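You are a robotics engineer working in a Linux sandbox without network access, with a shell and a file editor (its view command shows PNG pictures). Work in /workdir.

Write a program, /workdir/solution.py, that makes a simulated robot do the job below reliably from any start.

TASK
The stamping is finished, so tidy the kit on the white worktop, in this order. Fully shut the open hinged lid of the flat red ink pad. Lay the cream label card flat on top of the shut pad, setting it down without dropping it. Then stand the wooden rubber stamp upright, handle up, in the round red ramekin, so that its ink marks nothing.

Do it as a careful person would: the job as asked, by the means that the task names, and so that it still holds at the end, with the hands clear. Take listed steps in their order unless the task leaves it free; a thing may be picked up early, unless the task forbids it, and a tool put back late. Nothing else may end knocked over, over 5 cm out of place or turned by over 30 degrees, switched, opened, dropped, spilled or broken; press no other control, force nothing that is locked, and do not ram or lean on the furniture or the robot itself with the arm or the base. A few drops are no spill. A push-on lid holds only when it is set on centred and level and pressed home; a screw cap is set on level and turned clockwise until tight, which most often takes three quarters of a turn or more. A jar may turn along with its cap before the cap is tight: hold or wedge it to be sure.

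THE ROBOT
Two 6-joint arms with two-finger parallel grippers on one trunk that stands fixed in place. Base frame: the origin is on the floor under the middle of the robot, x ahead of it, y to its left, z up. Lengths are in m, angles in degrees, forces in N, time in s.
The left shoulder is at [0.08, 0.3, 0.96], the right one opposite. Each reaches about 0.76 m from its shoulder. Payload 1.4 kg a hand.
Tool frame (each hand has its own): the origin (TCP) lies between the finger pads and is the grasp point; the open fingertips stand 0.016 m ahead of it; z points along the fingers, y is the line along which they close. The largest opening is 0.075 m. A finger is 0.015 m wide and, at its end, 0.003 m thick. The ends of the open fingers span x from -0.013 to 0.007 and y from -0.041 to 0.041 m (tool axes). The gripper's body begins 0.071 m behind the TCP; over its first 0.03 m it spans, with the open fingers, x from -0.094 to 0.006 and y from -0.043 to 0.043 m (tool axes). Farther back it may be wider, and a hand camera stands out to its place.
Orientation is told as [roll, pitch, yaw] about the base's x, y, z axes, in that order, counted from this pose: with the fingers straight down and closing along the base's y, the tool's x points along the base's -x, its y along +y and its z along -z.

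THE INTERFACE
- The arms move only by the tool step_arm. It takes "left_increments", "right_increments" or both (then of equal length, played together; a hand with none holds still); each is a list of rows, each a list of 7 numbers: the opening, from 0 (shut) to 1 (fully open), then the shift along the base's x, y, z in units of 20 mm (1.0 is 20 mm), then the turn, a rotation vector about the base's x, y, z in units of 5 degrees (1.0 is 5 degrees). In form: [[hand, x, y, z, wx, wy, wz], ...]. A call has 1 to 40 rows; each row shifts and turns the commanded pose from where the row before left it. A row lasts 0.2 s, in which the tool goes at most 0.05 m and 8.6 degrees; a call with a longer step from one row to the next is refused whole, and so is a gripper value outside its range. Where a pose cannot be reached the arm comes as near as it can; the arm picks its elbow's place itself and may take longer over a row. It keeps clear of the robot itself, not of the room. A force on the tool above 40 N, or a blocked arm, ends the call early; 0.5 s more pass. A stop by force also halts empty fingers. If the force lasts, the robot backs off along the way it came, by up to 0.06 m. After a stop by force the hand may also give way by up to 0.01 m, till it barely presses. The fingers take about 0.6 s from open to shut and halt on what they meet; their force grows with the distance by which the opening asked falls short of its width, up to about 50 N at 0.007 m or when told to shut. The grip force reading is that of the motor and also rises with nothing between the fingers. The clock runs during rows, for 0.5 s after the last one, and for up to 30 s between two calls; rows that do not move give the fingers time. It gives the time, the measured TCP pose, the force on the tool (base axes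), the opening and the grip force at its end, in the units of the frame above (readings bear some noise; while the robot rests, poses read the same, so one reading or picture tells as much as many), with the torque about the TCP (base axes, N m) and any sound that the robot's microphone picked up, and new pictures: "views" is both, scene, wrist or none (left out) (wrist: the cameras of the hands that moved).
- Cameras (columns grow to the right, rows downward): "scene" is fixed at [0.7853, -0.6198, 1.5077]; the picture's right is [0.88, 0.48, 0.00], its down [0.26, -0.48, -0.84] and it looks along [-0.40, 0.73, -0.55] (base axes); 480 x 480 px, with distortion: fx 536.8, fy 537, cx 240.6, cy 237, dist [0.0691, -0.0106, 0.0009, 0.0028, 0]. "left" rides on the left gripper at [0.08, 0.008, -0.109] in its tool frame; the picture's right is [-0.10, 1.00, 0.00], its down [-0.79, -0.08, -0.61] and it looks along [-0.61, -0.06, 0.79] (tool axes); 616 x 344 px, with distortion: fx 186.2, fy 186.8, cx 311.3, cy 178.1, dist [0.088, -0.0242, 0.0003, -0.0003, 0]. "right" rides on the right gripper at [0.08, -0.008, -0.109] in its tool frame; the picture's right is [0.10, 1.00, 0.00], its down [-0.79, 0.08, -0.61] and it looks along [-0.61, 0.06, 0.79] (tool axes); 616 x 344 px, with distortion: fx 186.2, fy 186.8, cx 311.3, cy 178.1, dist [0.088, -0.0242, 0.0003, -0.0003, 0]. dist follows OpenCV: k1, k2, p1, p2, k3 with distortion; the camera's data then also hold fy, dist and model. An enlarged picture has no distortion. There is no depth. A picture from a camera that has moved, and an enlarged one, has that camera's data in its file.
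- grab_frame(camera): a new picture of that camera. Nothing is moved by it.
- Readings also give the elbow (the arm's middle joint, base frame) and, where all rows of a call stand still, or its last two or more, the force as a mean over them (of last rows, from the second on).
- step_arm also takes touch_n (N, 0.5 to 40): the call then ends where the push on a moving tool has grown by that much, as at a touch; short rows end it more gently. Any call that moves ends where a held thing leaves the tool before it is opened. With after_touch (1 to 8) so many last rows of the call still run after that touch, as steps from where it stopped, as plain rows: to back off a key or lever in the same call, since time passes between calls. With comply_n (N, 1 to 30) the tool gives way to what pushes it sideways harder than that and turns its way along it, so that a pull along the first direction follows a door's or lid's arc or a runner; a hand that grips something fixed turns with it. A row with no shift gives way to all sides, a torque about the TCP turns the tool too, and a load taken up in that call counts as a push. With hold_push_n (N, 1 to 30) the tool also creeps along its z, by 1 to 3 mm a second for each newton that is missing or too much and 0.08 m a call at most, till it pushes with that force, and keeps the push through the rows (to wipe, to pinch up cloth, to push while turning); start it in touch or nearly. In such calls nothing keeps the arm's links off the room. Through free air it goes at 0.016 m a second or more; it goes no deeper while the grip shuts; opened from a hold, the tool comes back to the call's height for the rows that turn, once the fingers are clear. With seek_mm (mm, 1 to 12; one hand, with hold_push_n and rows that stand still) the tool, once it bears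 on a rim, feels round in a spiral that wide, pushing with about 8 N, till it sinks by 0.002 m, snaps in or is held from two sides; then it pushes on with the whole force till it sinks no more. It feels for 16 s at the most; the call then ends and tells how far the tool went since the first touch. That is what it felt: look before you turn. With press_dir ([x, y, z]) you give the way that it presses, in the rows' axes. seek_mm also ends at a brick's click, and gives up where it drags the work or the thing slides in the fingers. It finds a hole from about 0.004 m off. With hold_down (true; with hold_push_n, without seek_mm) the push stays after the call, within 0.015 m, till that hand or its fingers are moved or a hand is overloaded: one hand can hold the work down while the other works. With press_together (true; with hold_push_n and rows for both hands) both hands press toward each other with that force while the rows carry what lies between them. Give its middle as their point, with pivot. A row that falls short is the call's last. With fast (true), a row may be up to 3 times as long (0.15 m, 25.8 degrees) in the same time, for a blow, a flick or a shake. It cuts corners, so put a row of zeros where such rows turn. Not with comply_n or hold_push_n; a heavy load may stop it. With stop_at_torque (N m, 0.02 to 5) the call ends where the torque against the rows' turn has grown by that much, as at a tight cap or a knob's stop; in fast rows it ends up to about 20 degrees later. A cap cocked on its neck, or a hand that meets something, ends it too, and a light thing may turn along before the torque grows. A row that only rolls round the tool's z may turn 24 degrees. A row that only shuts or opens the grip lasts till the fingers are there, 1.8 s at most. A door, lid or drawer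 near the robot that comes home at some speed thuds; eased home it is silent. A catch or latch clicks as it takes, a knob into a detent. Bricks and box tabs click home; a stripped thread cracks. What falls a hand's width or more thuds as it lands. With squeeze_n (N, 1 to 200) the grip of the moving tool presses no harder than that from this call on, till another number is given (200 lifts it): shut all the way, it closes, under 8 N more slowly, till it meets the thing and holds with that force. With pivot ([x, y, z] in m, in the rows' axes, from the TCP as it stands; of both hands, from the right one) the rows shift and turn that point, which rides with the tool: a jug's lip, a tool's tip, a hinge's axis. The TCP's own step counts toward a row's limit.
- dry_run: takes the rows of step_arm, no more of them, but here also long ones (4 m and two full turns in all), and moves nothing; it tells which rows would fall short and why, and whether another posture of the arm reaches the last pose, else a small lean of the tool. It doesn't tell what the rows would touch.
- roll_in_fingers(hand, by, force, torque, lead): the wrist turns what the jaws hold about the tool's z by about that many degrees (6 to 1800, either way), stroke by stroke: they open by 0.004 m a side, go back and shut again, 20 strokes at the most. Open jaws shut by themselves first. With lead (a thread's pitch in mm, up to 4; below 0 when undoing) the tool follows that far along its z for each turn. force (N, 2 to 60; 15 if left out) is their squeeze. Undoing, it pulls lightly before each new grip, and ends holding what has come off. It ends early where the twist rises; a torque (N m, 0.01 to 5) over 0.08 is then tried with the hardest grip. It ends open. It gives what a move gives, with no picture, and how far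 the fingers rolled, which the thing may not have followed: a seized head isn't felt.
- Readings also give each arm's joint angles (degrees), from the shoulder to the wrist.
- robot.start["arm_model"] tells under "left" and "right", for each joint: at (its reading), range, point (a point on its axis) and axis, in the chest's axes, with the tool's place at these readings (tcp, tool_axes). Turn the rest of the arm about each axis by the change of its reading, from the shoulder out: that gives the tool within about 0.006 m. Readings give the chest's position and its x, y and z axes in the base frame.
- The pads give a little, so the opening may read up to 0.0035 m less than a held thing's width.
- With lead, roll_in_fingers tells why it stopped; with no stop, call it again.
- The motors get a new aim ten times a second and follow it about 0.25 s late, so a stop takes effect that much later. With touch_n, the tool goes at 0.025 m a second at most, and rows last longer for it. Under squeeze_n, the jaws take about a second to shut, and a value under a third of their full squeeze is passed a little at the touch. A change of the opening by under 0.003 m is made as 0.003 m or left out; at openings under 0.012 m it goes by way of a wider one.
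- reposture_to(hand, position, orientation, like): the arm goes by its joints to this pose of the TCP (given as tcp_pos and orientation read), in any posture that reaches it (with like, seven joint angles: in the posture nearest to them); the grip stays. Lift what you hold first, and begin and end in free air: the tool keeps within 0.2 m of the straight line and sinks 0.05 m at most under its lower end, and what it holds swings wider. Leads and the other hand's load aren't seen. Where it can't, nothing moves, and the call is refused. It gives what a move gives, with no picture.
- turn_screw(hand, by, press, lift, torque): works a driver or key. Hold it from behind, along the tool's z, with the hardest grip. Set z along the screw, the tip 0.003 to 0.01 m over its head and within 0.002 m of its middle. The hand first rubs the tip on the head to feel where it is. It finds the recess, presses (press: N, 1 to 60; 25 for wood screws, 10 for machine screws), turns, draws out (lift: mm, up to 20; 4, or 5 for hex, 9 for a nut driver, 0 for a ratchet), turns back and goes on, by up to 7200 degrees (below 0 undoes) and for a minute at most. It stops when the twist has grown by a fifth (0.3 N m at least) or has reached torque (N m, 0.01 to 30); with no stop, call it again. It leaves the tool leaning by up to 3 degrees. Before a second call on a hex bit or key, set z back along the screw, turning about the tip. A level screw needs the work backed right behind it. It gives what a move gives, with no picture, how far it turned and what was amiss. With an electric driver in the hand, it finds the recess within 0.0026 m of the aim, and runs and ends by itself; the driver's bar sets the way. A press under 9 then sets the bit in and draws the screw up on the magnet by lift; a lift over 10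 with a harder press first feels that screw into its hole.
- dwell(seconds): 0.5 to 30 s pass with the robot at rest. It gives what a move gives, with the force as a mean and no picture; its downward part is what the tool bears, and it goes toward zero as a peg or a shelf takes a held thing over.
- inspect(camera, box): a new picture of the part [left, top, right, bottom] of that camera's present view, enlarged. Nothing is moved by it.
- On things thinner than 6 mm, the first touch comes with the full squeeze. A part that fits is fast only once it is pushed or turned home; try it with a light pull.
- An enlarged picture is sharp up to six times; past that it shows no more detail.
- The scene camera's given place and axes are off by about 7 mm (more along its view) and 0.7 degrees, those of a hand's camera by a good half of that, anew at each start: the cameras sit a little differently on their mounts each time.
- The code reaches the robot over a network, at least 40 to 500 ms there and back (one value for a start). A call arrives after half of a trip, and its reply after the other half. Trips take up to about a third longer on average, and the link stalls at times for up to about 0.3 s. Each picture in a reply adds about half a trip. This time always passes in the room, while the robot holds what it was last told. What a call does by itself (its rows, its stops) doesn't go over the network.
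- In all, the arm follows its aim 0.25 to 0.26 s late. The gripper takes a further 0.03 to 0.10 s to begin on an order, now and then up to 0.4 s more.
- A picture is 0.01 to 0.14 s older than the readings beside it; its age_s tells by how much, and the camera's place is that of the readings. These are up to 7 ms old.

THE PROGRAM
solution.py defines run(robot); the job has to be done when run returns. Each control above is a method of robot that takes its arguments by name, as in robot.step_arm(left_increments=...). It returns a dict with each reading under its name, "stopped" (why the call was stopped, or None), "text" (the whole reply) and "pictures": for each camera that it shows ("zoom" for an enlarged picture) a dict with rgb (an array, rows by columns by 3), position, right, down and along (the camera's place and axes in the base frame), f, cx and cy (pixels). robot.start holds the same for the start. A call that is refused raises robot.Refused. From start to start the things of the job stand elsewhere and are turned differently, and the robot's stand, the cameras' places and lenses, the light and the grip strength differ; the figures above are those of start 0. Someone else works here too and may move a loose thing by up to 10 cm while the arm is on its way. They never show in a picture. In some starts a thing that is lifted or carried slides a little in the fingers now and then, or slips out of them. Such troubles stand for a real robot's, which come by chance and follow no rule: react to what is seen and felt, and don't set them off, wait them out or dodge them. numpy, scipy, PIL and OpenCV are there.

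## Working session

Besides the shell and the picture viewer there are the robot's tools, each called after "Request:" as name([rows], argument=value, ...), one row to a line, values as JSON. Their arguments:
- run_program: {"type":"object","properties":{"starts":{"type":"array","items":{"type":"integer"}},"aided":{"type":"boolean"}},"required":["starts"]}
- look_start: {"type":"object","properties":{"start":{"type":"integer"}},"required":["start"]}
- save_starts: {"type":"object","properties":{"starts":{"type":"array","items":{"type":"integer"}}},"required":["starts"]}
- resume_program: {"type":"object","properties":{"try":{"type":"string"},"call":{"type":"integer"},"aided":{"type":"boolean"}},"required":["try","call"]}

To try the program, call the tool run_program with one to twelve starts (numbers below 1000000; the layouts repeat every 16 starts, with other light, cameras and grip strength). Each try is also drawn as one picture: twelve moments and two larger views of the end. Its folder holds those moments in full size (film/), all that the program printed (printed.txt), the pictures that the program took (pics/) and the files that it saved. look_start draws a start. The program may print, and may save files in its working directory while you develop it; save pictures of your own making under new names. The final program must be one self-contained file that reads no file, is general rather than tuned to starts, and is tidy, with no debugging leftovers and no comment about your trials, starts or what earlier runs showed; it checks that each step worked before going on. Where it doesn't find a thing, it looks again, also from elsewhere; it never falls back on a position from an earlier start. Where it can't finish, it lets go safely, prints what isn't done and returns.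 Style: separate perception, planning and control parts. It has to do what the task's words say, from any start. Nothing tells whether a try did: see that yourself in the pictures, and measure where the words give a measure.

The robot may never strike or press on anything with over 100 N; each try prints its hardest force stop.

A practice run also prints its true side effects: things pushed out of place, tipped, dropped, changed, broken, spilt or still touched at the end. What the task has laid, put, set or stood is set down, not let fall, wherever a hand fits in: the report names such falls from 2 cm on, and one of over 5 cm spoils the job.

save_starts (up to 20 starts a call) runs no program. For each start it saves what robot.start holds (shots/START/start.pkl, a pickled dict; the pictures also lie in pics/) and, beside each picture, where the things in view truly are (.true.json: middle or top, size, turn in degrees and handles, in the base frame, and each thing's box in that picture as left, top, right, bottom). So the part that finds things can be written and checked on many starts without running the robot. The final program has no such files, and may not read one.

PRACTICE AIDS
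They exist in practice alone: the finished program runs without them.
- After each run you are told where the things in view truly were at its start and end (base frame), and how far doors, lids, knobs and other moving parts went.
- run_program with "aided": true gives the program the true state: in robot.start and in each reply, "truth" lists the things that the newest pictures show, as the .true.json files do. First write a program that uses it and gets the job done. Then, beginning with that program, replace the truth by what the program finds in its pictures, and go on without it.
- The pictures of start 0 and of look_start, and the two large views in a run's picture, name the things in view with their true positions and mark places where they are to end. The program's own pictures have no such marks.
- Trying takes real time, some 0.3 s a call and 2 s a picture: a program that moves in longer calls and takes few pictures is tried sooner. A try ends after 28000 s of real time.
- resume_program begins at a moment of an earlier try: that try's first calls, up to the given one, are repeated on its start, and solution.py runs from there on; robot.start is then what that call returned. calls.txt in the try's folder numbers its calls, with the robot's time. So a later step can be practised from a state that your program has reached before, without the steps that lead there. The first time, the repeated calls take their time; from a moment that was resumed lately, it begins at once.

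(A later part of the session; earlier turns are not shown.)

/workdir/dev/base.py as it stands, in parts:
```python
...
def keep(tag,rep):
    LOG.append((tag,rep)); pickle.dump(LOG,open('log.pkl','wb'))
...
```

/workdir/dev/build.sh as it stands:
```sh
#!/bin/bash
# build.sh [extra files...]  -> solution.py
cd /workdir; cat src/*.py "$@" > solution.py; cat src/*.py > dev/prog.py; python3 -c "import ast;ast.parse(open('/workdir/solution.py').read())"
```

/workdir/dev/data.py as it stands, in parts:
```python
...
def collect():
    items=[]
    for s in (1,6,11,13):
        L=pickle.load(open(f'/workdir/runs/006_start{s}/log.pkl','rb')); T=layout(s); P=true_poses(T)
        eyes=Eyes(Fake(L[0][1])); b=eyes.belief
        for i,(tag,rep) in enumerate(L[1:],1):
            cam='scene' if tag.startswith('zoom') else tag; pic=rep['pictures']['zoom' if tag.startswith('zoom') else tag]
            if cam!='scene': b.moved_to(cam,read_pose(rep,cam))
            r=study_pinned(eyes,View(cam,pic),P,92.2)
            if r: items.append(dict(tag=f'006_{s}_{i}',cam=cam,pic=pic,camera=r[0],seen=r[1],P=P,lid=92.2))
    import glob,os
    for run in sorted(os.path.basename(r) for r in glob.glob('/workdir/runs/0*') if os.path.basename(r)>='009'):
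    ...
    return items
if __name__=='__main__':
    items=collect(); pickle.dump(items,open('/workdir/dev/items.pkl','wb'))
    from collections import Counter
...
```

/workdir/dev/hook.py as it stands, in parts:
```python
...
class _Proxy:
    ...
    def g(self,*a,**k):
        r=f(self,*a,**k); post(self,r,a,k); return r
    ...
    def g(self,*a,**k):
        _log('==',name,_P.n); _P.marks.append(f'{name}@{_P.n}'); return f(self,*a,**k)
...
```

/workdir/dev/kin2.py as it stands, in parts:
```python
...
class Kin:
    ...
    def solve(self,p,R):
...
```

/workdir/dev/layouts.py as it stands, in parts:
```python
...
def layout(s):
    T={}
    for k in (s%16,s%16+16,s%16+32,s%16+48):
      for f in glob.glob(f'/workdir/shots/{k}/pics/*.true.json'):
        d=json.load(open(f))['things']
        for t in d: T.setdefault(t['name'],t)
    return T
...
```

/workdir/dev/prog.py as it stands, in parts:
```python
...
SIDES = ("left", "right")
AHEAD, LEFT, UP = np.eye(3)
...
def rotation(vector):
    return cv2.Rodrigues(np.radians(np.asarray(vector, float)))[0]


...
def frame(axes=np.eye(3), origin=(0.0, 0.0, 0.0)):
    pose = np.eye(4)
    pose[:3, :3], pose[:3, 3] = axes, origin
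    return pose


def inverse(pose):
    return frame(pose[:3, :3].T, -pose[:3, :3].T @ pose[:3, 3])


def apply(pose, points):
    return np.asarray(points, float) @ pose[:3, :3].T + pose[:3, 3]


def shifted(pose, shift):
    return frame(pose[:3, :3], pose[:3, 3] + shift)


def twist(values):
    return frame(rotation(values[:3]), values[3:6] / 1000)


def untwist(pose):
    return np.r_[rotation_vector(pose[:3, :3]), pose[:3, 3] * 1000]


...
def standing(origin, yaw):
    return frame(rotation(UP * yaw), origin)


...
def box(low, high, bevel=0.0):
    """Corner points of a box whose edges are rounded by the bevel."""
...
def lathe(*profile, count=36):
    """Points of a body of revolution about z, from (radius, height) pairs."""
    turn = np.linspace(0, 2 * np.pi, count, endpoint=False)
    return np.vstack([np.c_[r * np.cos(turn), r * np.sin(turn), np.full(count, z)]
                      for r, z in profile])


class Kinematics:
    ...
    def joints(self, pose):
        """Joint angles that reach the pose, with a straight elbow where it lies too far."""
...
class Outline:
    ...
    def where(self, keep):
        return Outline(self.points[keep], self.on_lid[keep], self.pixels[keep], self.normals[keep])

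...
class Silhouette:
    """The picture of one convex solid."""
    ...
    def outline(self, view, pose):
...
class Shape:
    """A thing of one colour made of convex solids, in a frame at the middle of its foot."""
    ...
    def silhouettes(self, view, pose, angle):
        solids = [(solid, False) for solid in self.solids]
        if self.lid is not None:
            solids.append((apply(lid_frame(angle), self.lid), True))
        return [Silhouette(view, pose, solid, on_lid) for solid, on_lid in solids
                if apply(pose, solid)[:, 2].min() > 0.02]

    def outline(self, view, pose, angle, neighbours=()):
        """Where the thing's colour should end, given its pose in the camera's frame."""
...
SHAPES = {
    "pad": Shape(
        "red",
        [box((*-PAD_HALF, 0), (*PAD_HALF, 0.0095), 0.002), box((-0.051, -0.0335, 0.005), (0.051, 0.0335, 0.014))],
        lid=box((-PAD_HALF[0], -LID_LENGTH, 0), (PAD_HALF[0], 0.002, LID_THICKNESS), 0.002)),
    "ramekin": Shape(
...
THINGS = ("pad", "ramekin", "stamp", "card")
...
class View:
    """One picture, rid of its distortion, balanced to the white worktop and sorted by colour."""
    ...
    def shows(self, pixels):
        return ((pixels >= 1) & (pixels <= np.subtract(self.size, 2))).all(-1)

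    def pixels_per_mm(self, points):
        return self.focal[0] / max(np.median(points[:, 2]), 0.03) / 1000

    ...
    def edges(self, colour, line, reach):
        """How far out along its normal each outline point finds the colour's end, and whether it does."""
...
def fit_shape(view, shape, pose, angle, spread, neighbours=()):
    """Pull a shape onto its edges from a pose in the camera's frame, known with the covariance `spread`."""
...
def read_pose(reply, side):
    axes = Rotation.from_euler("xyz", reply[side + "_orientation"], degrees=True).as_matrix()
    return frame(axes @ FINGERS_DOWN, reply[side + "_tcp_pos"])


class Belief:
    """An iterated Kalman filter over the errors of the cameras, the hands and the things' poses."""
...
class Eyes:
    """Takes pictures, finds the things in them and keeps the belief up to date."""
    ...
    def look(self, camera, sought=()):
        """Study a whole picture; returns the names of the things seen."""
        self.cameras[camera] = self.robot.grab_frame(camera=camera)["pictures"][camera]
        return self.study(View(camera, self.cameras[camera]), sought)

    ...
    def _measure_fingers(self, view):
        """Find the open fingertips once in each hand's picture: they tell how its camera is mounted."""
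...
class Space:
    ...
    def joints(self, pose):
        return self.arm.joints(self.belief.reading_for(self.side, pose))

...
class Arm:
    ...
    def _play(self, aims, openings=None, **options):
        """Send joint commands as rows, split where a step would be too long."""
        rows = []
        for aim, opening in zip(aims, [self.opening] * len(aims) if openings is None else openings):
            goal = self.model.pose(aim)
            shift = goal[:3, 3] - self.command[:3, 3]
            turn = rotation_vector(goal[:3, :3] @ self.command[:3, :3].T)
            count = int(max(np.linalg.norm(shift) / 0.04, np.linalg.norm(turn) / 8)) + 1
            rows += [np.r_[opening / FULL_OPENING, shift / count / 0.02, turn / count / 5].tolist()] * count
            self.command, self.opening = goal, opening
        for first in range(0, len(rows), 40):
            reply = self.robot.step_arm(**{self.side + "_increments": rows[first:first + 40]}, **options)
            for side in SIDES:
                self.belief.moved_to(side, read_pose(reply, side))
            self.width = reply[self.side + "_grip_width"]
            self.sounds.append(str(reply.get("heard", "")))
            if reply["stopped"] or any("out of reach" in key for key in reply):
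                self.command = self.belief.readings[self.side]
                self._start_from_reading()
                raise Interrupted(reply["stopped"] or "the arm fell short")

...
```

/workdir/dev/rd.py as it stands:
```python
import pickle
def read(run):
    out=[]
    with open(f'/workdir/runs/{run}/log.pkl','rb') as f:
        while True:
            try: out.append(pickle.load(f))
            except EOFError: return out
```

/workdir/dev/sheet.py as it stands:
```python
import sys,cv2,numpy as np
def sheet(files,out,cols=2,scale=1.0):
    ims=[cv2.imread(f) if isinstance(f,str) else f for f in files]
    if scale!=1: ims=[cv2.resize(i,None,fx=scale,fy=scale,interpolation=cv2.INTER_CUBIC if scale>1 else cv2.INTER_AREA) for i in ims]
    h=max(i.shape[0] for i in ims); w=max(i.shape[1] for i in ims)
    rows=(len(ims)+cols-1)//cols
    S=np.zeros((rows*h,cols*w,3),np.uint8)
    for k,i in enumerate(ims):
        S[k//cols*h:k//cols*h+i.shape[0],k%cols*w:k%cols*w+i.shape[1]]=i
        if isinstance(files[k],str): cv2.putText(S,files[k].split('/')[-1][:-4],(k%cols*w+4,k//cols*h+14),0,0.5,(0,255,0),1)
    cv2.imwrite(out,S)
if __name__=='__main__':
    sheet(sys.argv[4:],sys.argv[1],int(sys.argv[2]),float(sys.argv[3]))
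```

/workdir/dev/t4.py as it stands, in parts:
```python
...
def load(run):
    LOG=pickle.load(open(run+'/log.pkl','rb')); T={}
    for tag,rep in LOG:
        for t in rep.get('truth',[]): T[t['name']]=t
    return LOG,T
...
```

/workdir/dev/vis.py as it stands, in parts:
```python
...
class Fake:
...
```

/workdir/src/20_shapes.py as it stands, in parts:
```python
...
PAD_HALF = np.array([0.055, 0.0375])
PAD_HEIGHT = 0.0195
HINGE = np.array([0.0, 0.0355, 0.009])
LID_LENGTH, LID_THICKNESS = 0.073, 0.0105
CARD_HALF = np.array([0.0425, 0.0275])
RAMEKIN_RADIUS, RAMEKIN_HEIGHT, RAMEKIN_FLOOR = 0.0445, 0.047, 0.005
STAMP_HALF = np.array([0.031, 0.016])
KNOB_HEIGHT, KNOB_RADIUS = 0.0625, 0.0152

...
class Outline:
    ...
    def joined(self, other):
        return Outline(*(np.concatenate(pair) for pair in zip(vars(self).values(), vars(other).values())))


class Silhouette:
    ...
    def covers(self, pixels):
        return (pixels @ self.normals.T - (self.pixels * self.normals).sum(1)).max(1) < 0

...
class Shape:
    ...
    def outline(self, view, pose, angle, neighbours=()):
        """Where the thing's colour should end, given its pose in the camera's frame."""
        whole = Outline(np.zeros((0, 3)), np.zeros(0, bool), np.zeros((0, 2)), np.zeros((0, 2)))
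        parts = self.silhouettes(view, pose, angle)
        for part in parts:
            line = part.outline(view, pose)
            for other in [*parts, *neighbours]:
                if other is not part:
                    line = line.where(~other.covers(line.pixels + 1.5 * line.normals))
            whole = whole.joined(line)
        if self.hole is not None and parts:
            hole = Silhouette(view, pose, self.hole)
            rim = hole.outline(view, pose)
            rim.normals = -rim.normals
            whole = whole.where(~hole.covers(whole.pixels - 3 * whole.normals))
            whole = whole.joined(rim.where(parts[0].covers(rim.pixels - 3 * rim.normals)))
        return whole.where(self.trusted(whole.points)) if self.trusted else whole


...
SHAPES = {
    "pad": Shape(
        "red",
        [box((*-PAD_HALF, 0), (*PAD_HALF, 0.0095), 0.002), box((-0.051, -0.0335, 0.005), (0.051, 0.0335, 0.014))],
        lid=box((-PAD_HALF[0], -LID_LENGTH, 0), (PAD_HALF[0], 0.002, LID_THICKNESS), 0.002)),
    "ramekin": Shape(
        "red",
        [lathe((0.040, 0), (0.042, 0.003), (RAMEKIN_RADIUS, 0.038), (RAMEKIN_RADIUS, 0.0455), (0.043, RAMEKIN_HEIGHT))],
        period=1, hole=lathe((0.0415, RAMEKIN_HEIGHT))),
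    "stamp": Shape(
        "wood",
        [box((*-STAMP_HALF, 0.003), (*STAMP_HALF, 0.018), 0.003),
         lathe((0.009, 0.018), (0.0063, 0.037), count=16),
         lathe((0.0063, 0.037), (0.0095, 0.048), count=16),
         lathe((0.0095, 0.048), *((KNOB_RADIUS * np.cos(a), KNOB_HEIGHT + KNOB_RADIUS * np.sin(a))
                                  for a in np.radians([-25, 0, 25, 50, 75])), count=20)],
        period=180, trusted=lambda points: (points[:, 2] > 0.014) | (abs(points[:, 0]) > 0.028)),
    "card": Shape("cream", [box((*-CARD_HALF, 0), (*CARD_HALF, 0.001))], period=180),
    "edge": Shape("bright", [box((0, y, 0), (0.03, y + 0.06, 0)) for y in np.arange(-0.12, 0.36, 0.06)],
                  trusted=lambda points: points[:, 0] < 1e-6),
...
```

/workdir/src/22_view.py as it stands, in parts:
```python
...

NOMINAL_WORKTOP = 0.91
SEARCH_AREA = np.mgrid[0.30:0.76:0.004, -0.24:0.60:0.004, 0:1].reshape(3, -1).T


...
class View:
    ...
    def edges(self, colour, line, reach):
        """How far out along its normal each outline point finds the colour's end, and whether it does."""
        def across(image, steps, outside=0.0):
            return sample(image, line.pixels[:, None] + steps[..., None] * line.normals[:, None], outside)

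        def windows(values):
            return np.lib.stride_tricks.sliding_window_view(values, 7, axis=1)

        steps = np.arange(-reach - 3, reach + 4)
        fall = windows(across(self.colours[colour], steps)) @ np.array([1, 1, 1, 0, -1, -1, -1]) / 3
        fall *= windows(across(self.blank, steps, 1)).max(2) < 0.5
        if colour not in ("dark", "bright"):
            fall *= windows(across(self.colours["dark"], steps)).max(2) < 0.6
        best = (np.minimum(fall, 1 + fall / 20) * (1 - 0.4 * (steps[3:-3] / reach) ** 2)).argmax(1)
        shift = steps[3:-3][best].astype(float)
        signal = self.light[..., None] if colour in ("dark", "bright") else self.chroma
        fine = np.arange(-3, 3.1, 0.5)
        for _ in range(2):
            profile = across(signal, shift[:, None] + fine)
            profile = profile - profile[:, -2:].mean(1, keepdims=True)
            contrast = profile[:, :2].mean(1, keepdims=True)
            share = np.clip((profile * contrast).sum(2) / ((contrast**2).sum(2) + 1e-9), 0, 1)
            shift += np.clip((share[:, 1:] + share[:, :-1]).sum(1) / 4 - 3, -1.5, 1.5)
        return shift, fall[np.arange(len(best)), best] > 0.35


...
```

View /workdir/pics/a.png

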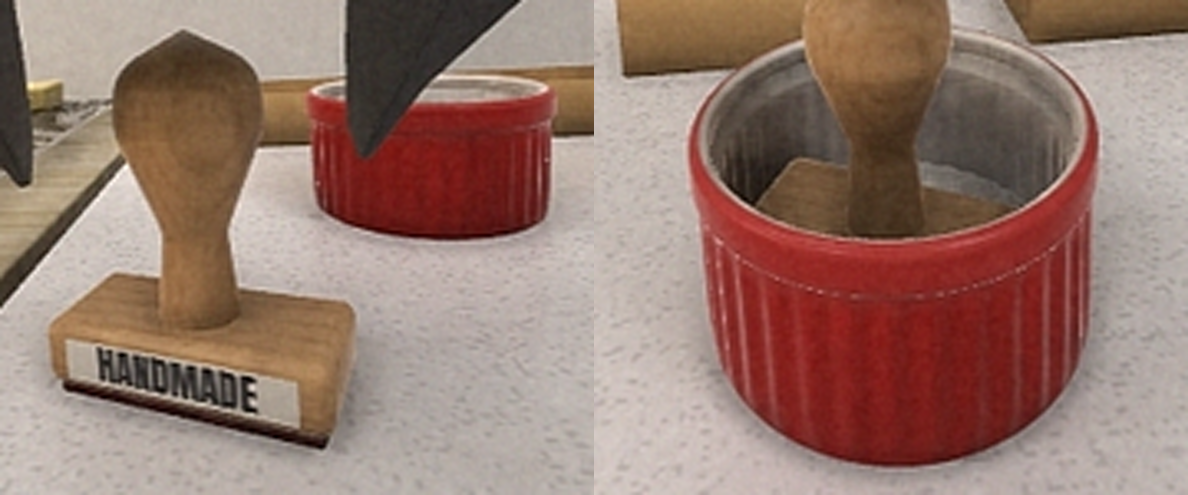

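```bash
cd /workdir && cat > dev/bundle.py <<'EOF'
from vis import *
P0=dict(px=55,py=37.5,ph=9.5,pb=2,fx=51,fy=33.5,fh=14,lx=55,ll=73,lb=2,l0=0,lt=9.5,hy=35.5,hz=9,
 r0=40,r1=42,r2=43,r3=44.5,rz=37,rz2=44.5,r4=43,rt=46,rh=41.5,rhz=46,
 sx=31,sy=16,s0=4,s1=19,sb=2,n0=8.5,n1=7,nz1=37,n2=13,nz2=53,k=15,kz=61,kz2=67,k2=14,k3=9,kz3=73,kt=78,cx=42.5,cy=27.5,
 swp=0,swr=0,sws=0,swc=0)
FIXED={'pb','fx','fy','fh','sb','nz2','kz','kz2','kz3','rz2','cx','cy','rz'}
def make(p):
    q={k:v/1000 for k,v in p.items()}; g=type('g',(),q)
    S={'pad':Shape('red',[box((-g.px,-g.py,0),(g.px,g.py,g.ph),g.pb),box((-g.fx,-g.fy,.005),(g.fx,g.fy,g.fh))],lid=box((-g.lx,-g.ll,g.l0),(g.lx,g.lb,g.lt),g.pb)),
     'ramekin':Shape('red',[lathe((g.r0,0),(g.r1,.003),(g.r2,g.rz)),lathe((g.r3,g.rz),(g.r3,g.rz2),(g.r4,g.rt))],period=1,hole=lathe((g.rh,g.rhz))),
     'stamp':Shape('wood',[box((-g.sx,-g.sy,g.s0),(g.sx,g.sy,g.s1),g.sb),lathe((g.n0,g.s1),(g.n1,g.nz1),count=16),
         lathe((g.n1,g.nz1),(g.n2,g.nz2),(g.k,g.kz),(g.k2,g.kz2),(g.k3,g.kz3),(0.0002,g.kt),count=20)],period=180,trusted=SHAPES['stamp'].trusted),
     'card':Shape('cream',[box((-g.cx,-g.cy,0),(g.cx,g.cy,.001))],period=180)}
    return S,np.array([0,g.hy,g.hz])
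OWN={'pad':'px py ph lx ll lb l0 lt hy hz swp'.split(),'ramekin':'r0 r1 r2 r3 r4 rt rh rhz swr'.split(),'stamp':'sx sy s0 s1 n0 n1 nz1 n2 k k2 k3 kt sws'.split(),'card':['swc']}
def sd(view,shape,pose,lid,px):
    parts=shape.silhouettes(view,pose,lid)
    d=[(px@s.normals.T-(s.pixels*s.normals).sum(1)).max(1) for s in parts]
    if shape.hole is not None:
        s=Silhouette(view,pose,shape.hole); d.append(-(px@s.normals.T-(s.pixels*s.normals).sum(1)).max(1))
    return np.array(d)
def main():
    items=pickle.load(open('/workdir/dev/items.pkl','rb'))
    use=[]; last=None
    for it in items:
        if len(it['seen'])>=3 or (it['cam']!='scene' and len(it['seen'])==2): use.append(it)
    use=[u for i,u in enumerate(use) if not u['tag'].startswith('009_start7') or i%3==0]
    print(len(use))
    for it in use: it['view']=View(it['cam'],it['pic'])
    p=dict(P0); free=[k for k in p if k not in FIXED]; ix={k:i for i,k in enumerate(free)}
    for rnd in range(5):
        S,prog.HINGE=make(p); var={}
        for k in free: var[k]=make({**p,k:p[k]+0.1})
        H=np.eye(len(free))/2.0**2; G=np.array([(P0[k]-p[k])/2.0**2 for k in free]); keep=[]; st={n:[] for n in THINGS}
        for it in use:
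            v=it['view']; R=[];Jc=[];Jp=[];W=[]
            for n in it['seen']:
                prog.HINGE=make.h=np.array([0,p['hy'],p['hz']])/1000
                pose=inverse(it['camera'])@it['P'][n]; lid=it['lid']
                nb=[s for o in it['P'] if o!=n and S[o].colour==S[n].colour for s in S[o].silhouettes(v,inverse(it['camera'])@it['P'][o],lid)]
                line=S[n].outline(v,pose,lid,nb)
                if len(line.points)<8: continue
                sc=v.pixels_per_mm(apply(pose,line.points))
                sh,ok=v.edges(S[n].colour,line,int(max(3,2.5*sc))); line=line.where(ok); sh=sh[ok]
                if ok.sum()<8: continue
                px=line.pixels+sh[:,None]*line.normals
                D=sd(v,S[n],pose,lid,line.pixels); part=abs(D).argmin(0); ar=np.arange(len(px))
                def res(shape,pose):
                    d=sd(v,shape,pose,lid,px)
                    return d[part,ar] if len(d)==len(D) else r
                r=res(S[n],pose); sw='sw'+n[0]
                jc=np.array([(res(S[n],inverse(it['camera']@twist(0.02*e))@it['P'][n])-r)/0.02 for e in np.eye(6)]).T
                jp=np.zeros((len(r),len(free)))
                for k in OWN[n]:
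                    if k==sw: jp[:,ix[k]]=-1
                    else: prog.HINGE=var[k][1]; jp[:,ix[k]]=(res(var[k][0][n],pose)-r)/0.1
                r=r-p[sw]; noise=np.hypot(.4,.35*sc); w=1/(1+(r/1.5/noise)**2)/noise**2*min(1,30/len(r))
                R.append(r);Jc.append(jc);Jp.append(jp);W.append(w); st[n]+=list(r/noise)
            if not R: continue
            r,jc,jp,w=np.concatenate(R),np.vstack(Jc),np.vstack(Jp),np.concatenate(W)
            A=jc.T*w@jc+np.diag([1,1,1,.02,.02,.02])*.3; B=jc.T*w@jp; gc=-jc.T*w@r
            H+=jp.T*w@jp-B.T@np.linalg.solve(A,B); G+=-jp.T*w@r-B.T@np.linalg.solve(A,gc); keep.append((it,A,B,gc))
        d=np.linalg.solve(H,G)
        for it,A,B,gc in keep: it['camera']=it['camera']@twist(np.linalg.solve(A,gc-B@d))
        for k in free: p[k]+=d[ix[k]]
        print({n:round(float(np.median(np.abs(x))),3) for n,x in st.items()})
    sg=np.sqrt(np.diag(np.linalg.inv(H)))
    print(' '.join(f'{k}={p[k]:.2f}±{sg[ix[k]]:.2f}' for k in free))
    e=np.array([untwist(inverse(it['view'].given)@shifted(it['camera'],UP*.91)) for it in use if it['tag'].startswith('shot')])
    print('scene mean',e.mean(0).round(2),'sd',e.std(0).round(2))
    json.dump(p,open('/workdir/dev/shape.json','w'))
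if __name__=='__main__': main()
EOF
time python3 dev/bundle.py
```

```text
247
{'pad': 1.281, 'ramekin': 0.787, 'stamp': 1.574, 'card': 0.548}
{'pad': 0.558, 'ramekin': 0.377, 'stamp': 0.439, 'card': 0.346}
{'pad': 0.525, 'ramekin': 0.358, 'stamp': 0.403, 'card': 0.329}
{'pad': 0.522, 'ramekin': 0.357, 'stamp': 0.408, 'card': 0.328}
{'pad': 0.521, 'ramekin': 0.36, 'stamp': 0.409, 'card': 0.326}
px=54.72±0.04 py=37.31±0.04 ph=10.19±0.07 lx=55.01±0.04 ll=73.54±0.13 lb=-0.87±0.14 l0=-1.42±0.23 lt=7.95±0.23 hy=36.63±0.23 hz=9.21±0.12 r0=40.37±0.07 r1=42.39±0.04 r2=43.90±0.06 r3=45.42±0.05 r4=44.28±1.45 rt=41.55±0.72 rh=41.41±0.05 rhz=46.68±0.07 sx=30.71±0.03 sy=14.85±0.04 s0=4.17±0.09 s1=16.37±0.06 n0=8.54±0.09 n1=7.28±0.05 nz1=35.48±0.14 n2=14.12±0.05 k=15.79±0.04 k2=14.93±0.05 k3=10.08±0.09 kt=77.23±0.11 swp=-0.57±0.02 swr=-0.26±0.02 sws=-0.33±0.02 swc=-0.14±0.01
scene mean [ 0.07  0.02 -0.08 -0.95  3.92  2.45] sd [0.46 0.45 0.39 5.64 6.07 8.69]
real	0m28.771s
user	0m25.421s
sys	0m3.095s
```

```bash
cd /workdir && cat > dev/b2.py <<'EOF'
from bundle import *
p=json.load(open('/workdir/dev/shape.json')); S,prog.HINGE=make(p); prog.SHAPES.update(S)
items=pickle.load(open('/workdir/dev/items.pkl','rb'))
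c=[]
for it in items:
    if 'pad' in it['seen'] and it['cam']!='scene':
        v=View(it['cam'],it['pic']); pose=inverse(it['camera'])@it['P']['pad']; l=S['pad'].outline(v,pose,it['lid'])
        if v.shows(l.pixels).all(): c.append((np.ptp(l.pixels,axis=0).max(),it,v,pose))
c.sort(key=lambda x:-x[0]); ims=[]
op=[x for x in c if x[1]['lid']>45]; sh=[x for x in c if x[1]['lid']<45]
for _,it,v,pose in [op[0],op[3],op[8],op[12],sh[0],sh[4]]:
    f=fit_shape(v,S['pad'],pose,it['lid'],np.diag([1,1,1,3,3,3,.1])**2); l=S['pad'].outline(v,f.pose,f.angle)
    lo=(l.pixels.min(0)-8).clip(0).astype(int); hi=(l.pixels.max(0)+8).astype(int); k=min(420/(hi-lo)[0],380/(hi-lo)[1])
    im=cv2.resize(v.rgb[lo[1]:hi[1],lo[0]:hi[0],::-1],None,fx=k,fy=k,interpolation=cv2.INTER_CUBIC)
    im=(255*(im/255.)**.7).astype(np.uint8)
    for u in (l.pixels-lo+.5)*k-.5: cv2.circle(im,(int(u[0]*16),int(u[1]*16)),18,(0,220,0),-1,cv2.LINE_AA,4)
    ims.append(im[::-1,::-1].copy()); print(it['tag'],f.agreement,f.coverage)
sheet(ims,'/workdir/pics/a.png',3)
EOF
python3 dev/b2.py
```

```text
010_start14_40 0.96875 0.96875
010_start14_27 0.9375 0.9375
006_11_13 0.9905660377358491 0.9722222222222222
010_start8_38 0.9696969696969697 0.9624060150375939
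009_start5_19 0.881578947368421 0.881578947368421
009_start7_26 0.9466666666666667 0.9466666666666667
```

View /workdir/pics/a.png

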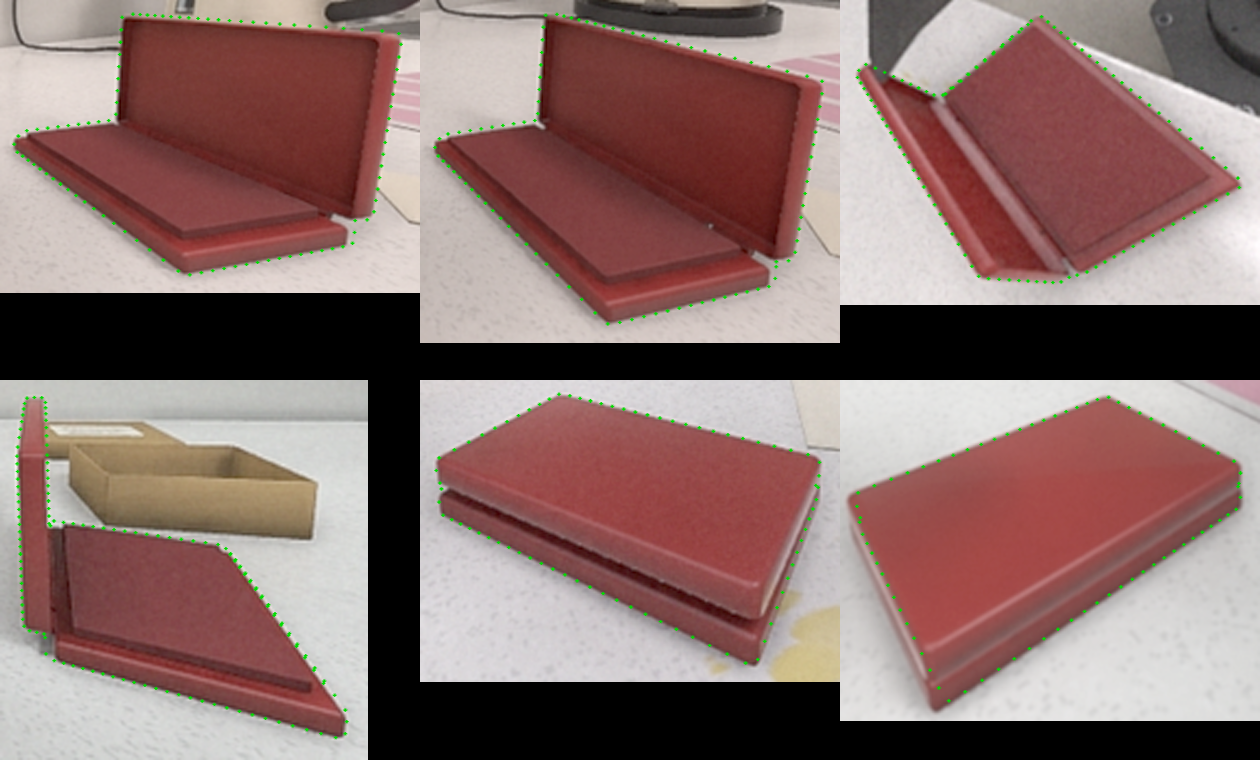

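```bash
cd /workdir && python3 - <<'EOF'
import sys; sys.path.insert(0,'dev')
from vis import *
H=[];C=[]
for s in range(16):
    T=layout(s); p=standing((*T['ink pad']['centre'][:2],.91),T['ink pad']['yaw'])
    H.append(apply(inverse(p),T['ink pad lid']['pivot'])); C.append(apply(inverse(p),T['ink pad lid']['centre']))
print(np.mean(H,0)*1000,np.mean(C,0)*1000)
print([ (layout(s)['rubber stamp']['handles'][0][2]) for s in range(3)])
EOF
sed -i 's/px=55,py=37.5,/px=55,py=37.5,py2=36,/; s/box((-g.px,-g.py,0),(g.px,g.py,g.ph),g.pb)/box((-g.px,-g.py,0),(g.px,g.py2,g.ph),g.pb)/; s/pb=2,/pb=1.5,/; s/^FIXED={.*/FIXED={"pb","sb","nz2","kz","kz2","kz3","rz2","cx","cy","rz","r4","rt","hy","hz"}/; s/px py ph lx ll lb l0 lt hy hz swp/px py py2 fx fy fh ph lx ll lb l0 lt swp/; s/r3 r4 rt rh/r3 rh/; s/r4=43,rt=46/r4=44,rt=46.5/; s/hy=35.5,hz=9/hy=36,hz=9/' dev/bundle.py; python3 dev/bundle.py
```

```text
[ 0.11870517 35.25496839  9.        ] [ 0.22630864 42.65064782 45.        ]
[0.971, 0.971, 0.971]
247
{'pad': 1.515, 'ramekin': 0.787, 'stamp': 1.574, 'card': 0.548}
{'pad': 0.537, 'ramekin': 0.37, 'stamp': 0.434, 'card': 0.337}
{'pad': 0.492, 'ramekin': 0.347, 'stamp': 0.404, 'card': 0.321}
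{'pad': 0.493, 'ramekin': 0.352, 'stamp': 0.408, 'card': 0.323}
{'pad': 0.503, 'ramekin': 0.355, 'stamp': 0.41, 'card': 0.324}
px=54.28±0.05 py=37.16±0.05 py2=33.60±0.11 ph=9.88±0.08 fx=54.98±0.05 fy=37.85±0.06 fh=8.09±0.08 lx=54.57±0.04 ll=73.19±0.06 lb=-1.20±0.09 l0=-0.75±0.06 lt=7.99±0.05 r0=40.83±0.07 r1=42.52±0.04 r2=44.06±0.06 r3=45.53±0.05 rh=41.36±0.05 rhz=46.73±0.07 sx=30.73±0.03 sy=14.87±0.04 s0=4.14±0.09 s1=16.40±0.06 n0=8.56±0.09 n1=7.29±0.05 nz1=35.47±0.14 n2=14.12±0.05 k=15.81±0.04 k2=14.94±0.05 k3=10.12±0.09 kt=77.29±0.11 swp=-0.32±0.02 swr=-0.34±0.02 sws=-0.34±0.02 swc=-0.14±0.01
scene mean [ 0.07  0.02 -0.08 -1.08  3.98  2.23] sd [0.46 0.42 0.39 5.25 6.   8.64]
```

```bash
cd /workdir && sed -i 's/fx=51,fy=33.5,fh=14/fx=50,fy=32,fh=11/; s/^FIXED={/FIXED={"fx","fy",/; s/py2 fx fy fh/py2 fh/; s/hy=36,hz=9/hy=35.3,hz=9/; s/pb=1.5,/pb=1.2,/' dev/bundle.py; python3 dev/bundle.py | tail -3
```

```text
{'pad': 0.489, 'ramekin': 0.345, 'stamp': 0.413, 'card': 0.323}
px=54.28±0.04 py=37.13±0.05 py2=33.64±0.08 ph=9.41±0.07 fh=13.08±0.08 lx=54.52±0.04 ll=73.09±0.06 lb=-1.18±0.08 l0=0.01±0.05 lt=8.65±0.05 r0=40.82±0.07 r1=42.46±0.04 r2=43.91±0.06 r3=45.47±0.05 rh=41.49±0.05 rhz=46.47±0.07 sx=30.71±0.03 sy=14.86±0.04 s0=3.90±0.09 s1=16.15±0.06 n0=8.55±0.09 n1=7.29±0.05 nz1=35.24±0.14 n2=14.22±0.05 k=15.81±0.04 k2=14.83±0.05 k3=9.74±0.09 kt=77.01±0.11 swp=-0.37±0.02 swr=-0.27±0.02 sws=-0.34±0.02 swc=-0.14±0.01
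scene mean [ 0.05  0.03 -0.09 -1.18  3.77  2.66] sd [0.45 0.44 0.37 5.24 5.53 8.5 ]
```

```bash
cd /workdir && python3 - <<'EOF'
import re
s=open('src/20_shapes.py').read()
s=s.replace('''PAD_HEIGHT = 0.0195
HINGE = np.array([0.0, 0.0355, 0.009])
LID_LENGTH, LID_THICKNESS = 0.073, 0.0105''','''PAD_HEIGHT = 0.018
HINGE = np.array([0.0, 0.0353, 0.009])
LID_LENGTH, LID_THICKNESS = 0.073, 0.009''')
s=s.replace("RAMEKIN_RADIUS, RAMEKIN_HEIGHT, RAMEKIN_FLOOR = 0.0445, 0.047, 0.005","RAMEKIN_RADIUS, RAMEKIN_HEIGHT, RAMEKIN_FLOOR = 0.0455, 0.0465, 0.008")
s=s.replace("KNOB_HEIGHT, KNOB_RADIUS = 0.0625, 0.0152","KNOB_HEIGHT, KNOB_RADIUS = 0.061, 0.016")
a=s.index('    "pad": Shape('); b=s.index('    "card": Shape(')
s=s[:a]+'''    "pad": Shape(
        "red",
        [box((-0.0543, -0.0371, 0), (0.0543, 0.0336, 0.0094), 0.0012),
         box((-0.05, -0.032, 0.005), (0.05, 0.032, 0.013))],
        lid=box((-0.0545, -LID_LENGTH, 0), (0.0545, -0.0012, 0.0087), 0.0012)),
    "ramekin": Shape(
        "red",
        [lathe((0.0408, 0), (0.0425, 0.003), (0.0439, 0.037)),
         lathe((RAMEKIN_RADIUS, 0.037), (RAMEKIN_RADIUS, 0.0445), (0.044, RAMEKIN_HEIGHT))],
        period=1, hole=lathe((0.0415, RAMEKIN_HEIGHT))),
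    "stamp": Shape(
        "wood",
        [box((-0.0307, -0.0149, 0.0039), (0.0307, 0.0149, 0.0162), 0.002),
         lathe((0.0086, 0.0162), (0.0073, 0.0352), count=16),
         lathe((0.0073, 0.0352), (0.0142, 0.053), (0.0158, KNOB_HEIGHT), (0.0148, 0.067),
               (0.0097, 0.073), (0.0002, 0.077), count=20)],
        period=180, trusted=lambda points: (points[:, 2] > 0.013) | (abs(points[:, 0]) > 0.028)),
'''+s[b:]
s=s.replace('''            whole = whole.joined(rim.where(parts[0].covers(rim.pixels - 3 * rim.normals)))''','''            walled = np.any([part.covers(rim.pixels - 3 * rim.normals) for part in parts], axis=0)
            whole = whole.joined(rim.where(walled))''')
open('src/20_shapes.py','w').write(s)
s=open('src/22_view.py').read()
s=s.replace("        return shift, fall[np.arange","        return shift + EDGE_BLEED, fall[np.arange")
s=s.replace("NOMINAL_WORKTOP = 0.91\n","NOMINAL_WORKTOP = 0.91\nEDGE_BLEED = 0.3  # pixels by which the white ground eats into a thing's outline\n")
open('src/22_view.py','w').write(s)
EOF
dev/build.sh dev/hook.py
cat > dev/fing.py <<'EOF'
from vis import *
from rd import read
# mean finger picture in the nominal camera, with model overlay
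acc={}
for side in SIDES:
    S=[];ims=[]
    for s in range(56):
        st=pickle.load(open(f'/workdir/shots/{s}/start.pkl','rb')); e=Eyes(Fake(st)); b=e.belief; v=View(side,st['pictures'][side])
        e._measure_fingers(v)
        if side in e.fingers_seen:
            # tips as the belief has them vs nominal, in the camera frame
            S.append(b.state[b.slots[side+' mount']])
    S=np.array(S); print(side,len(S),S.mean(0).round(2),S.std(0).round(2),np.sqrt(np.diag(b.covariance))[b.slots[side+' mount']].round(2))
L=read('010_start2'); st=L[0][2]; ims=[]
for k,kw,rep in [e for e in L if e[0]=='inspect'][:2]:
    e=Eyes(Fake(st)); b=e.belief; side=kw['camera']; e._measure_fingers(View(side,st['pictures'][side]))
    v=View(side,rep['pictures']['zoom']); pose=inverse(b.mounts[side]@twist(b.state[b.slots[side+' mount']]))
    l=SHAPES['fingers'].outline(v,pose,0); im=(255*(v.rgb[...,::-1]/255.)**.5).astype(np.uint8).copy()
    for u in l.pixels: cv2.circle(im,(int(u[0]*16),int(u[1]*16)),18,(0,220,0),-1,cv2.LINE_AA,4)
    ims.append(im)
sheet(ims,'/workdir/pics/a.png',2)
EOF
python3 dev/fing.py
```

```text
left 19 [ 0.08 -0.01  0.02  0.65 -1.22  0.27] [0.08 0.1  0.08 2.5  2.14 3.4 ] [0.3 0.3 0.3 2.5 2.5 3. ]
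right 35 [ 0.06  0.    0.05 -0.69 -0.7   0.17] [0.09 0.06 0.07 1.61 2.29 3.7 ] [0.3 0.3 0.3 2.5 2.5 3. ]
```

View /workdir/pics/a.png

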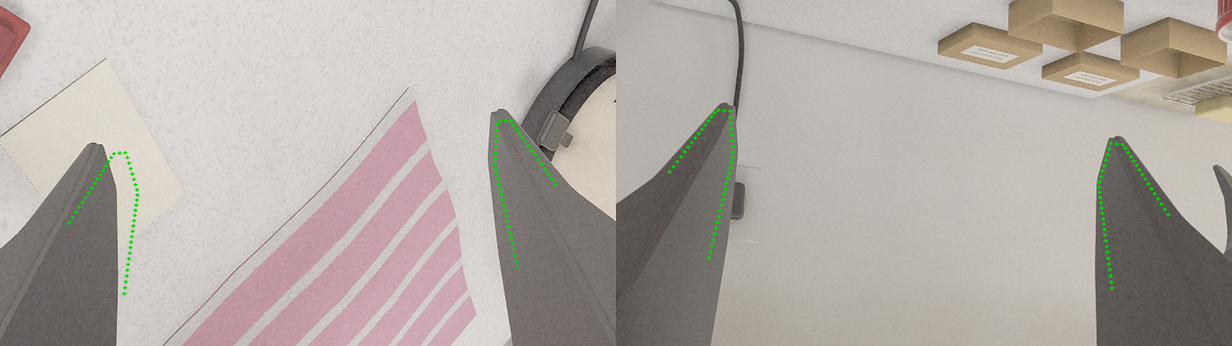

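```bash
cd /workdir && cat > dev/fing2.py <<'EOF'
from vis import *
from rd import read
from bundle import sd
P0=dict(xa=-5,xb=6,zt=16.5,y1=39.5,xc=-9,zc=5,xe=-14,y3=43,xf=6)
FIX={'xf'}
def make(p):
    g=type('g',(),{k:v/1000 for k,v in p.items()})
    f=np.array([(g.xb,.0375,g.zt),(g.xb,g.y1,g.zt),(g.xa,.0375,g.zt),(g.xc,.0375,g.zc),(g.xe,.0375,-.012),(g.xf,.0375,-.012),(g.xf,g.y3,-.012)])
    return Shape('dark',[f,f*[1,-1,1]],trusted=lambda points: points[:,2]>-0.008)
groups=[]
for s in range(56):
    st=pickle.load(open(f'/workdir/shots/{s}/start.pkl','rb')); b=Belief(st)
    for side in SIDES: groups.append(dict(mount=b.mounts[side],views=[View(side,st['pictures'][side])],e=np.zeros(6),side=side))
for s in (1,6,11,13):
    L=pickle.load(open(f'/workdir/runs/006_start{s}/log.pkl','rb')); b=Belief(L[0][1])
    for side in SIDES: groups.append(dict(mount=b.mounts[side],views=[View(side,r['pictures'][side]) for t,r in L[1:] if t==side][:3],e=np.zeros(6),side=side))
for run in ('009_start5','009_start7','010_start2','010_start8','010_start14'):
    L=[e for e in read(run) if e[0]!='before']; b=Belief(L[0][2])
    for side in SIDES: groups.append(dict(mount=b.mounts[side],views=[View(side,list(r['pictures'].values())[0]) for k,kw,r in L[1:14] if kw.get('camera')==side and (k=='grab_frame' or run>'010')],e=np.zeros(6),side=side,zoom=run>'010'))
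p=dict(P0); free=[k for k in p if k not in FIX]; prior=np.diag(1/np.array([.25,.25,.25,2.3,2.3,3.3])**2)
for rnd in range(6):
    S=make(p); var=[make({**p,k:p[k]+.1}) for k in free]; H=np.eye(len(free))/3**2; G=np.array([(P0[k]-p[k])/9 for k in free]); keep=[]; rs=[]
    for g in groups:
        R=[];Jc=[];Jp=[];W=[]
        for v in g['views']:
            pose=inverse(g['mount']@twist(g['e']))
            if rnd==0:
                f=fit_shape(v,S,pose,0,np.diag([.3,.3,.3,3,3,3,1])**2)
                if f and f.coverage>.6: g['e']=untwist(inverse(g['mount'])@inverse(f.pose)); pose=f.pose
            line=S.outline(v,pose,0); sc=v.pixels_per_mm(apply(pose,line.points)); sh,ok=v.edges('dark',line,int(max(3,1.5*sc)))
            if ok.mean()<.75: continue
            line=line.where(ok); px=line.pixels+sh[ok,None]*line.normals; part=abs(sd(v,S,pose,0,line.pixels)).argmin(0); ar=np.arange(len(px))
            res=lambda S,e: sd(v,S,inverse(g['mount']@twist(e)),0,px)[part,ar]
            r=res(S,g['e']); Jc.append(np.array([(res(S,g['e']+.02*e)-r)/.02 for e in np.eye(6)]).T); Jp.append(np.array([(res(x,g['e'])-r)/.1 for x in var]).T)
            noise=np.hypot(.4,.15*sc); R.append(r); W.append(1/(1+(r/1.5/noise)**2)/noise**2*min(1,30/len(r))); rs+=list(r/noise)
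        if not R: continue
        r,jc,jp,w=np.concatenate(R),np.vstack(Jc),np.vstack(Jp),np.concatenate(W)
        A=jc.T*w@jc+prior; B=jc.T*w@jp; gc=-jc.T*w@r-prior@g['e']
        H+=jp.T*w@jp-B.T@np.linalg.solve(A,B); G+=-jp.T*w@r-B.T@np.linalg.solve(A,gc); keep.append((g,A,B,gc))
    d=np.linalg.solve(H,G)
    for g,A,B,gc in keep: g['e']=g['e']+np.linalg.solve(A,gc-B@d)
    for k,x in zip(free,d): p[k]+=x
    print(len(keep),np.median(np.abs(rs)).round(3))
print(' '.join(f'{k}={p[k]:.2f}±{s:.2f}' for k,s in zip(free,np.sqrt(np.diag(np.linalg.inv(H))))))
for side in SIDES:
    E=np.array([g['e'] for g,*_ in keep if g['side']==side]); print(side,len(E),E.mean(0).round(2),E.std(0).round(2))
ims=[]
for g in [g for g in groups if g.get('zoom')][:4]:
    v=g['views'][-1]; l=make(p).outline(v,inverse(g['mount']@twist(g['e'])),0); im=(255*(v.rgb[...,::-1]/255.)**.5).astype(np.uint8).copy()
    for u in l.pixels: cv2.circle(im,(int(u[0]*16),int(u[1]*16)),18,(0,220,0),-1,cv2.LINE_AA,4)
    ims.append(im[60:320])
sheet(ims,'/workdir/pics/a.png',2)
EOF
python3 dev/fing2.py
```

```text
124 4.833
124 0.576
124 0.254
124 0.224
124 0.216
124 0.214
xa=-5.77±0.19 xb=5.48±0.16 zt=16.91±0.25 y1=40.51±0.04 xc=-17.86±0.46 zc=3.63±0.59 xe=-28.09±0.29 y3=45.23±0.13
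left 59 [-0.01  0.03  0.02  0.56  0.    0.35] [0.08 0.1  0.16 2.37 2.38 4.58]
right 65 [ 0.    0.01  0.02  0.02  0.11 -0.2 ] [0.07 0.07 0.14 2.08 2.47 4.68]
```

View /workdir/pics/a.png

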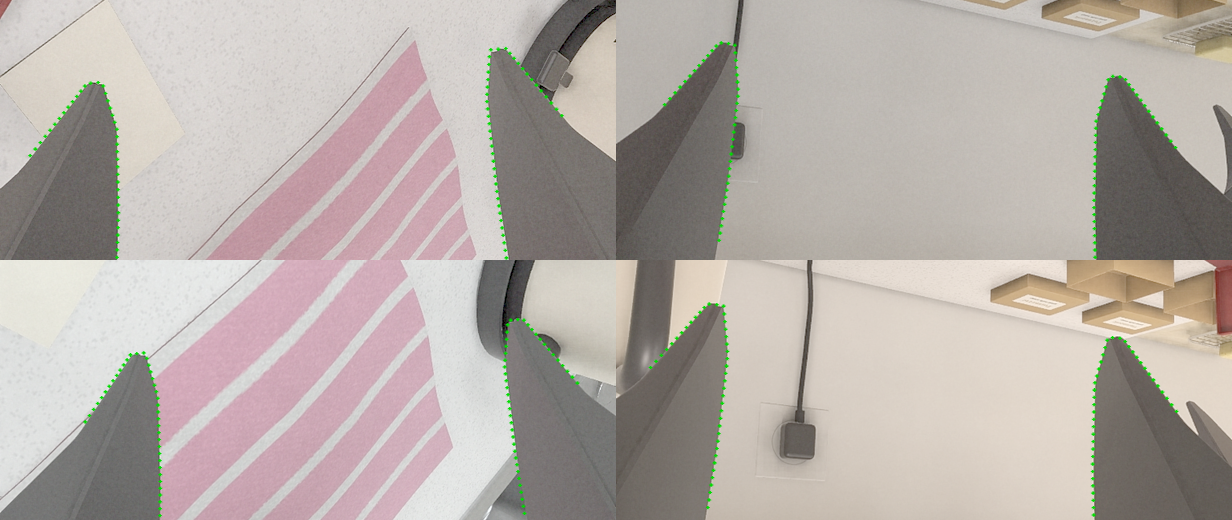

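```bash
cd /workdir && cat > dev/fr.py <<'EOF'
from vis import *
from rd import read
import matplotlib; matplotlib.use('Agg'); import matplotlib.pyplot as plt
def calls(run):
    L=[e for e in read(run) if e[0]!='before']; b=Belief(L[0][2]); cmd=dict(b.readings); rd={s:b.arms[s].joints(cmd[s]) for s in SIDES}; out=[]
    for n,(k,kw,r) in enumerate(L[1:],1):
        if k!='step_arm': continue
        for s in SIDES:
            rows=kw.get(s+'_increments')
            if rows is None: continue
            Q=[b.arms[s].joints(cmd[s])]
            for w in rows:
                cmd[s]=frame(rotation(np.array(w[4:])*5)@cmd[s][:3,:3],cmd[s][:3,3]+np.array(w[1:4])*.02); Q.append(b.arms[s].joints(cmd[s]))
            q=b.arms[s].joints(read_pose(r,s)); out.append((n,s,np.array(Q),rd[s],q,r)); rd[s]=q
    return out,b
if __name__=='__main__':
    runs=sys.argv[1:]; fig,ax=plt.subplots(len(runs),6,figsize=(16,2.3*len(runs)))
    for i,run in enumerate(runs):
        C,b=calls(run)
        for j in range(6):
            x=np.array([c[4][j]-c[3][j] for c in C if c[1]=='left']); y=np.array([c[2][-1,j]-c[4][j] for c in C if c[1]=='left'])
            mono=np.array([np.ptp(c[2][:,j])<abs(c[2][-1,j]-c[2][0,j])+.05 for c in C if c[1]=='left'])
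            ax[i,j].scatter(np.arcsinh(x[mono]/.2),y[mono].clip(-1.6,1.6),s=8); ax[i,j].set_ylim(-1.7,1.7); ax[i,j].grid()
    plt.tight_layout(); plt.savefig('/workdir/pics/a.png',dpi=80)
EOF
python3 dev/fr.py 010_start2 010_start8 010_start14 009_start7
```

```text
Traceback (most recent call last):
  File "/workdir/dev/fr.py", line 3, in <module>
    import matplotlib; matplotlib.use('Agg'); import matplotlib.pyplot as plt
    ^^^^^^^^^^^^^^^^^
ModuleNotFoundError: No module named 'matplotlib'
```

View /workdir/pics/a.png

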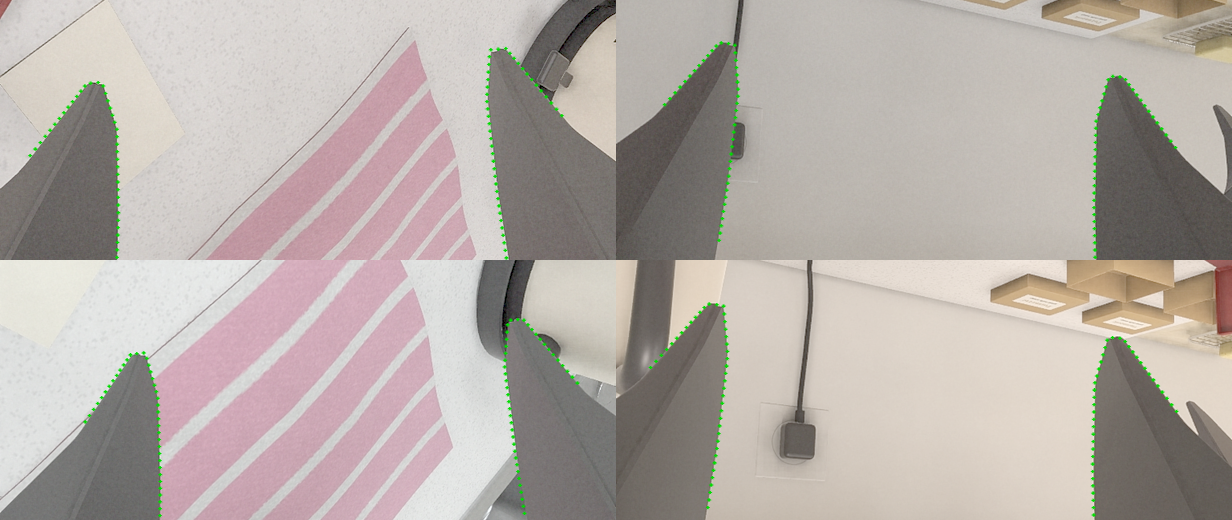

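```bash
cd /workdir && python3 - <<'EOF'
s=open('dev/fr.py').read()
s=s.replace("import matplotlib; matplotlib.use('Agg'); import matplotlib.pyplot as plt\n","")
s=s[:s.index("if __name__")]+'''if __name__=='__main__':
    runs=sys.argv[1:]; ims=[]
    for i,run in enumerate(runs):
        C,b=calls(run); C=[c for c in C if c[1]=='left']
        for j in range(6):
            im=np.full((170,210,3),255,np.uint8)
            for y in(-1,-.5,0,.5,1): cv2.line(im,(0,int(85-y*50)),(209,int(85-y*50)),(200,200,200))
            cv2.line(im,(105,0),(105,169),(200,200,200)); cv2.rectangle(im,(0,0),(209,169),(0,0,0))
            for c in C:
                if np.ptp(c[2][:,j])<abs(c[2][-1,j]-c[2][0,j])+.05:
                    cv2.circle(im,(int(105+18*np.arcsinh((c[4][j]-c[3][j])/.2)),int(85-50*np.clip(c[2][-1,j]-c[4][j],-1.6,1.6))),2,(200,0,0),-1)
            ims.append(im)
    sheet(ims,'/workdir/pics/a.png',6)
'''
open('dev/fr.py','w').write(s)
EOF
python3 dev/fr.py 010_start2 010_start8 010_start14 009_start5
```

```text
(no output)
```

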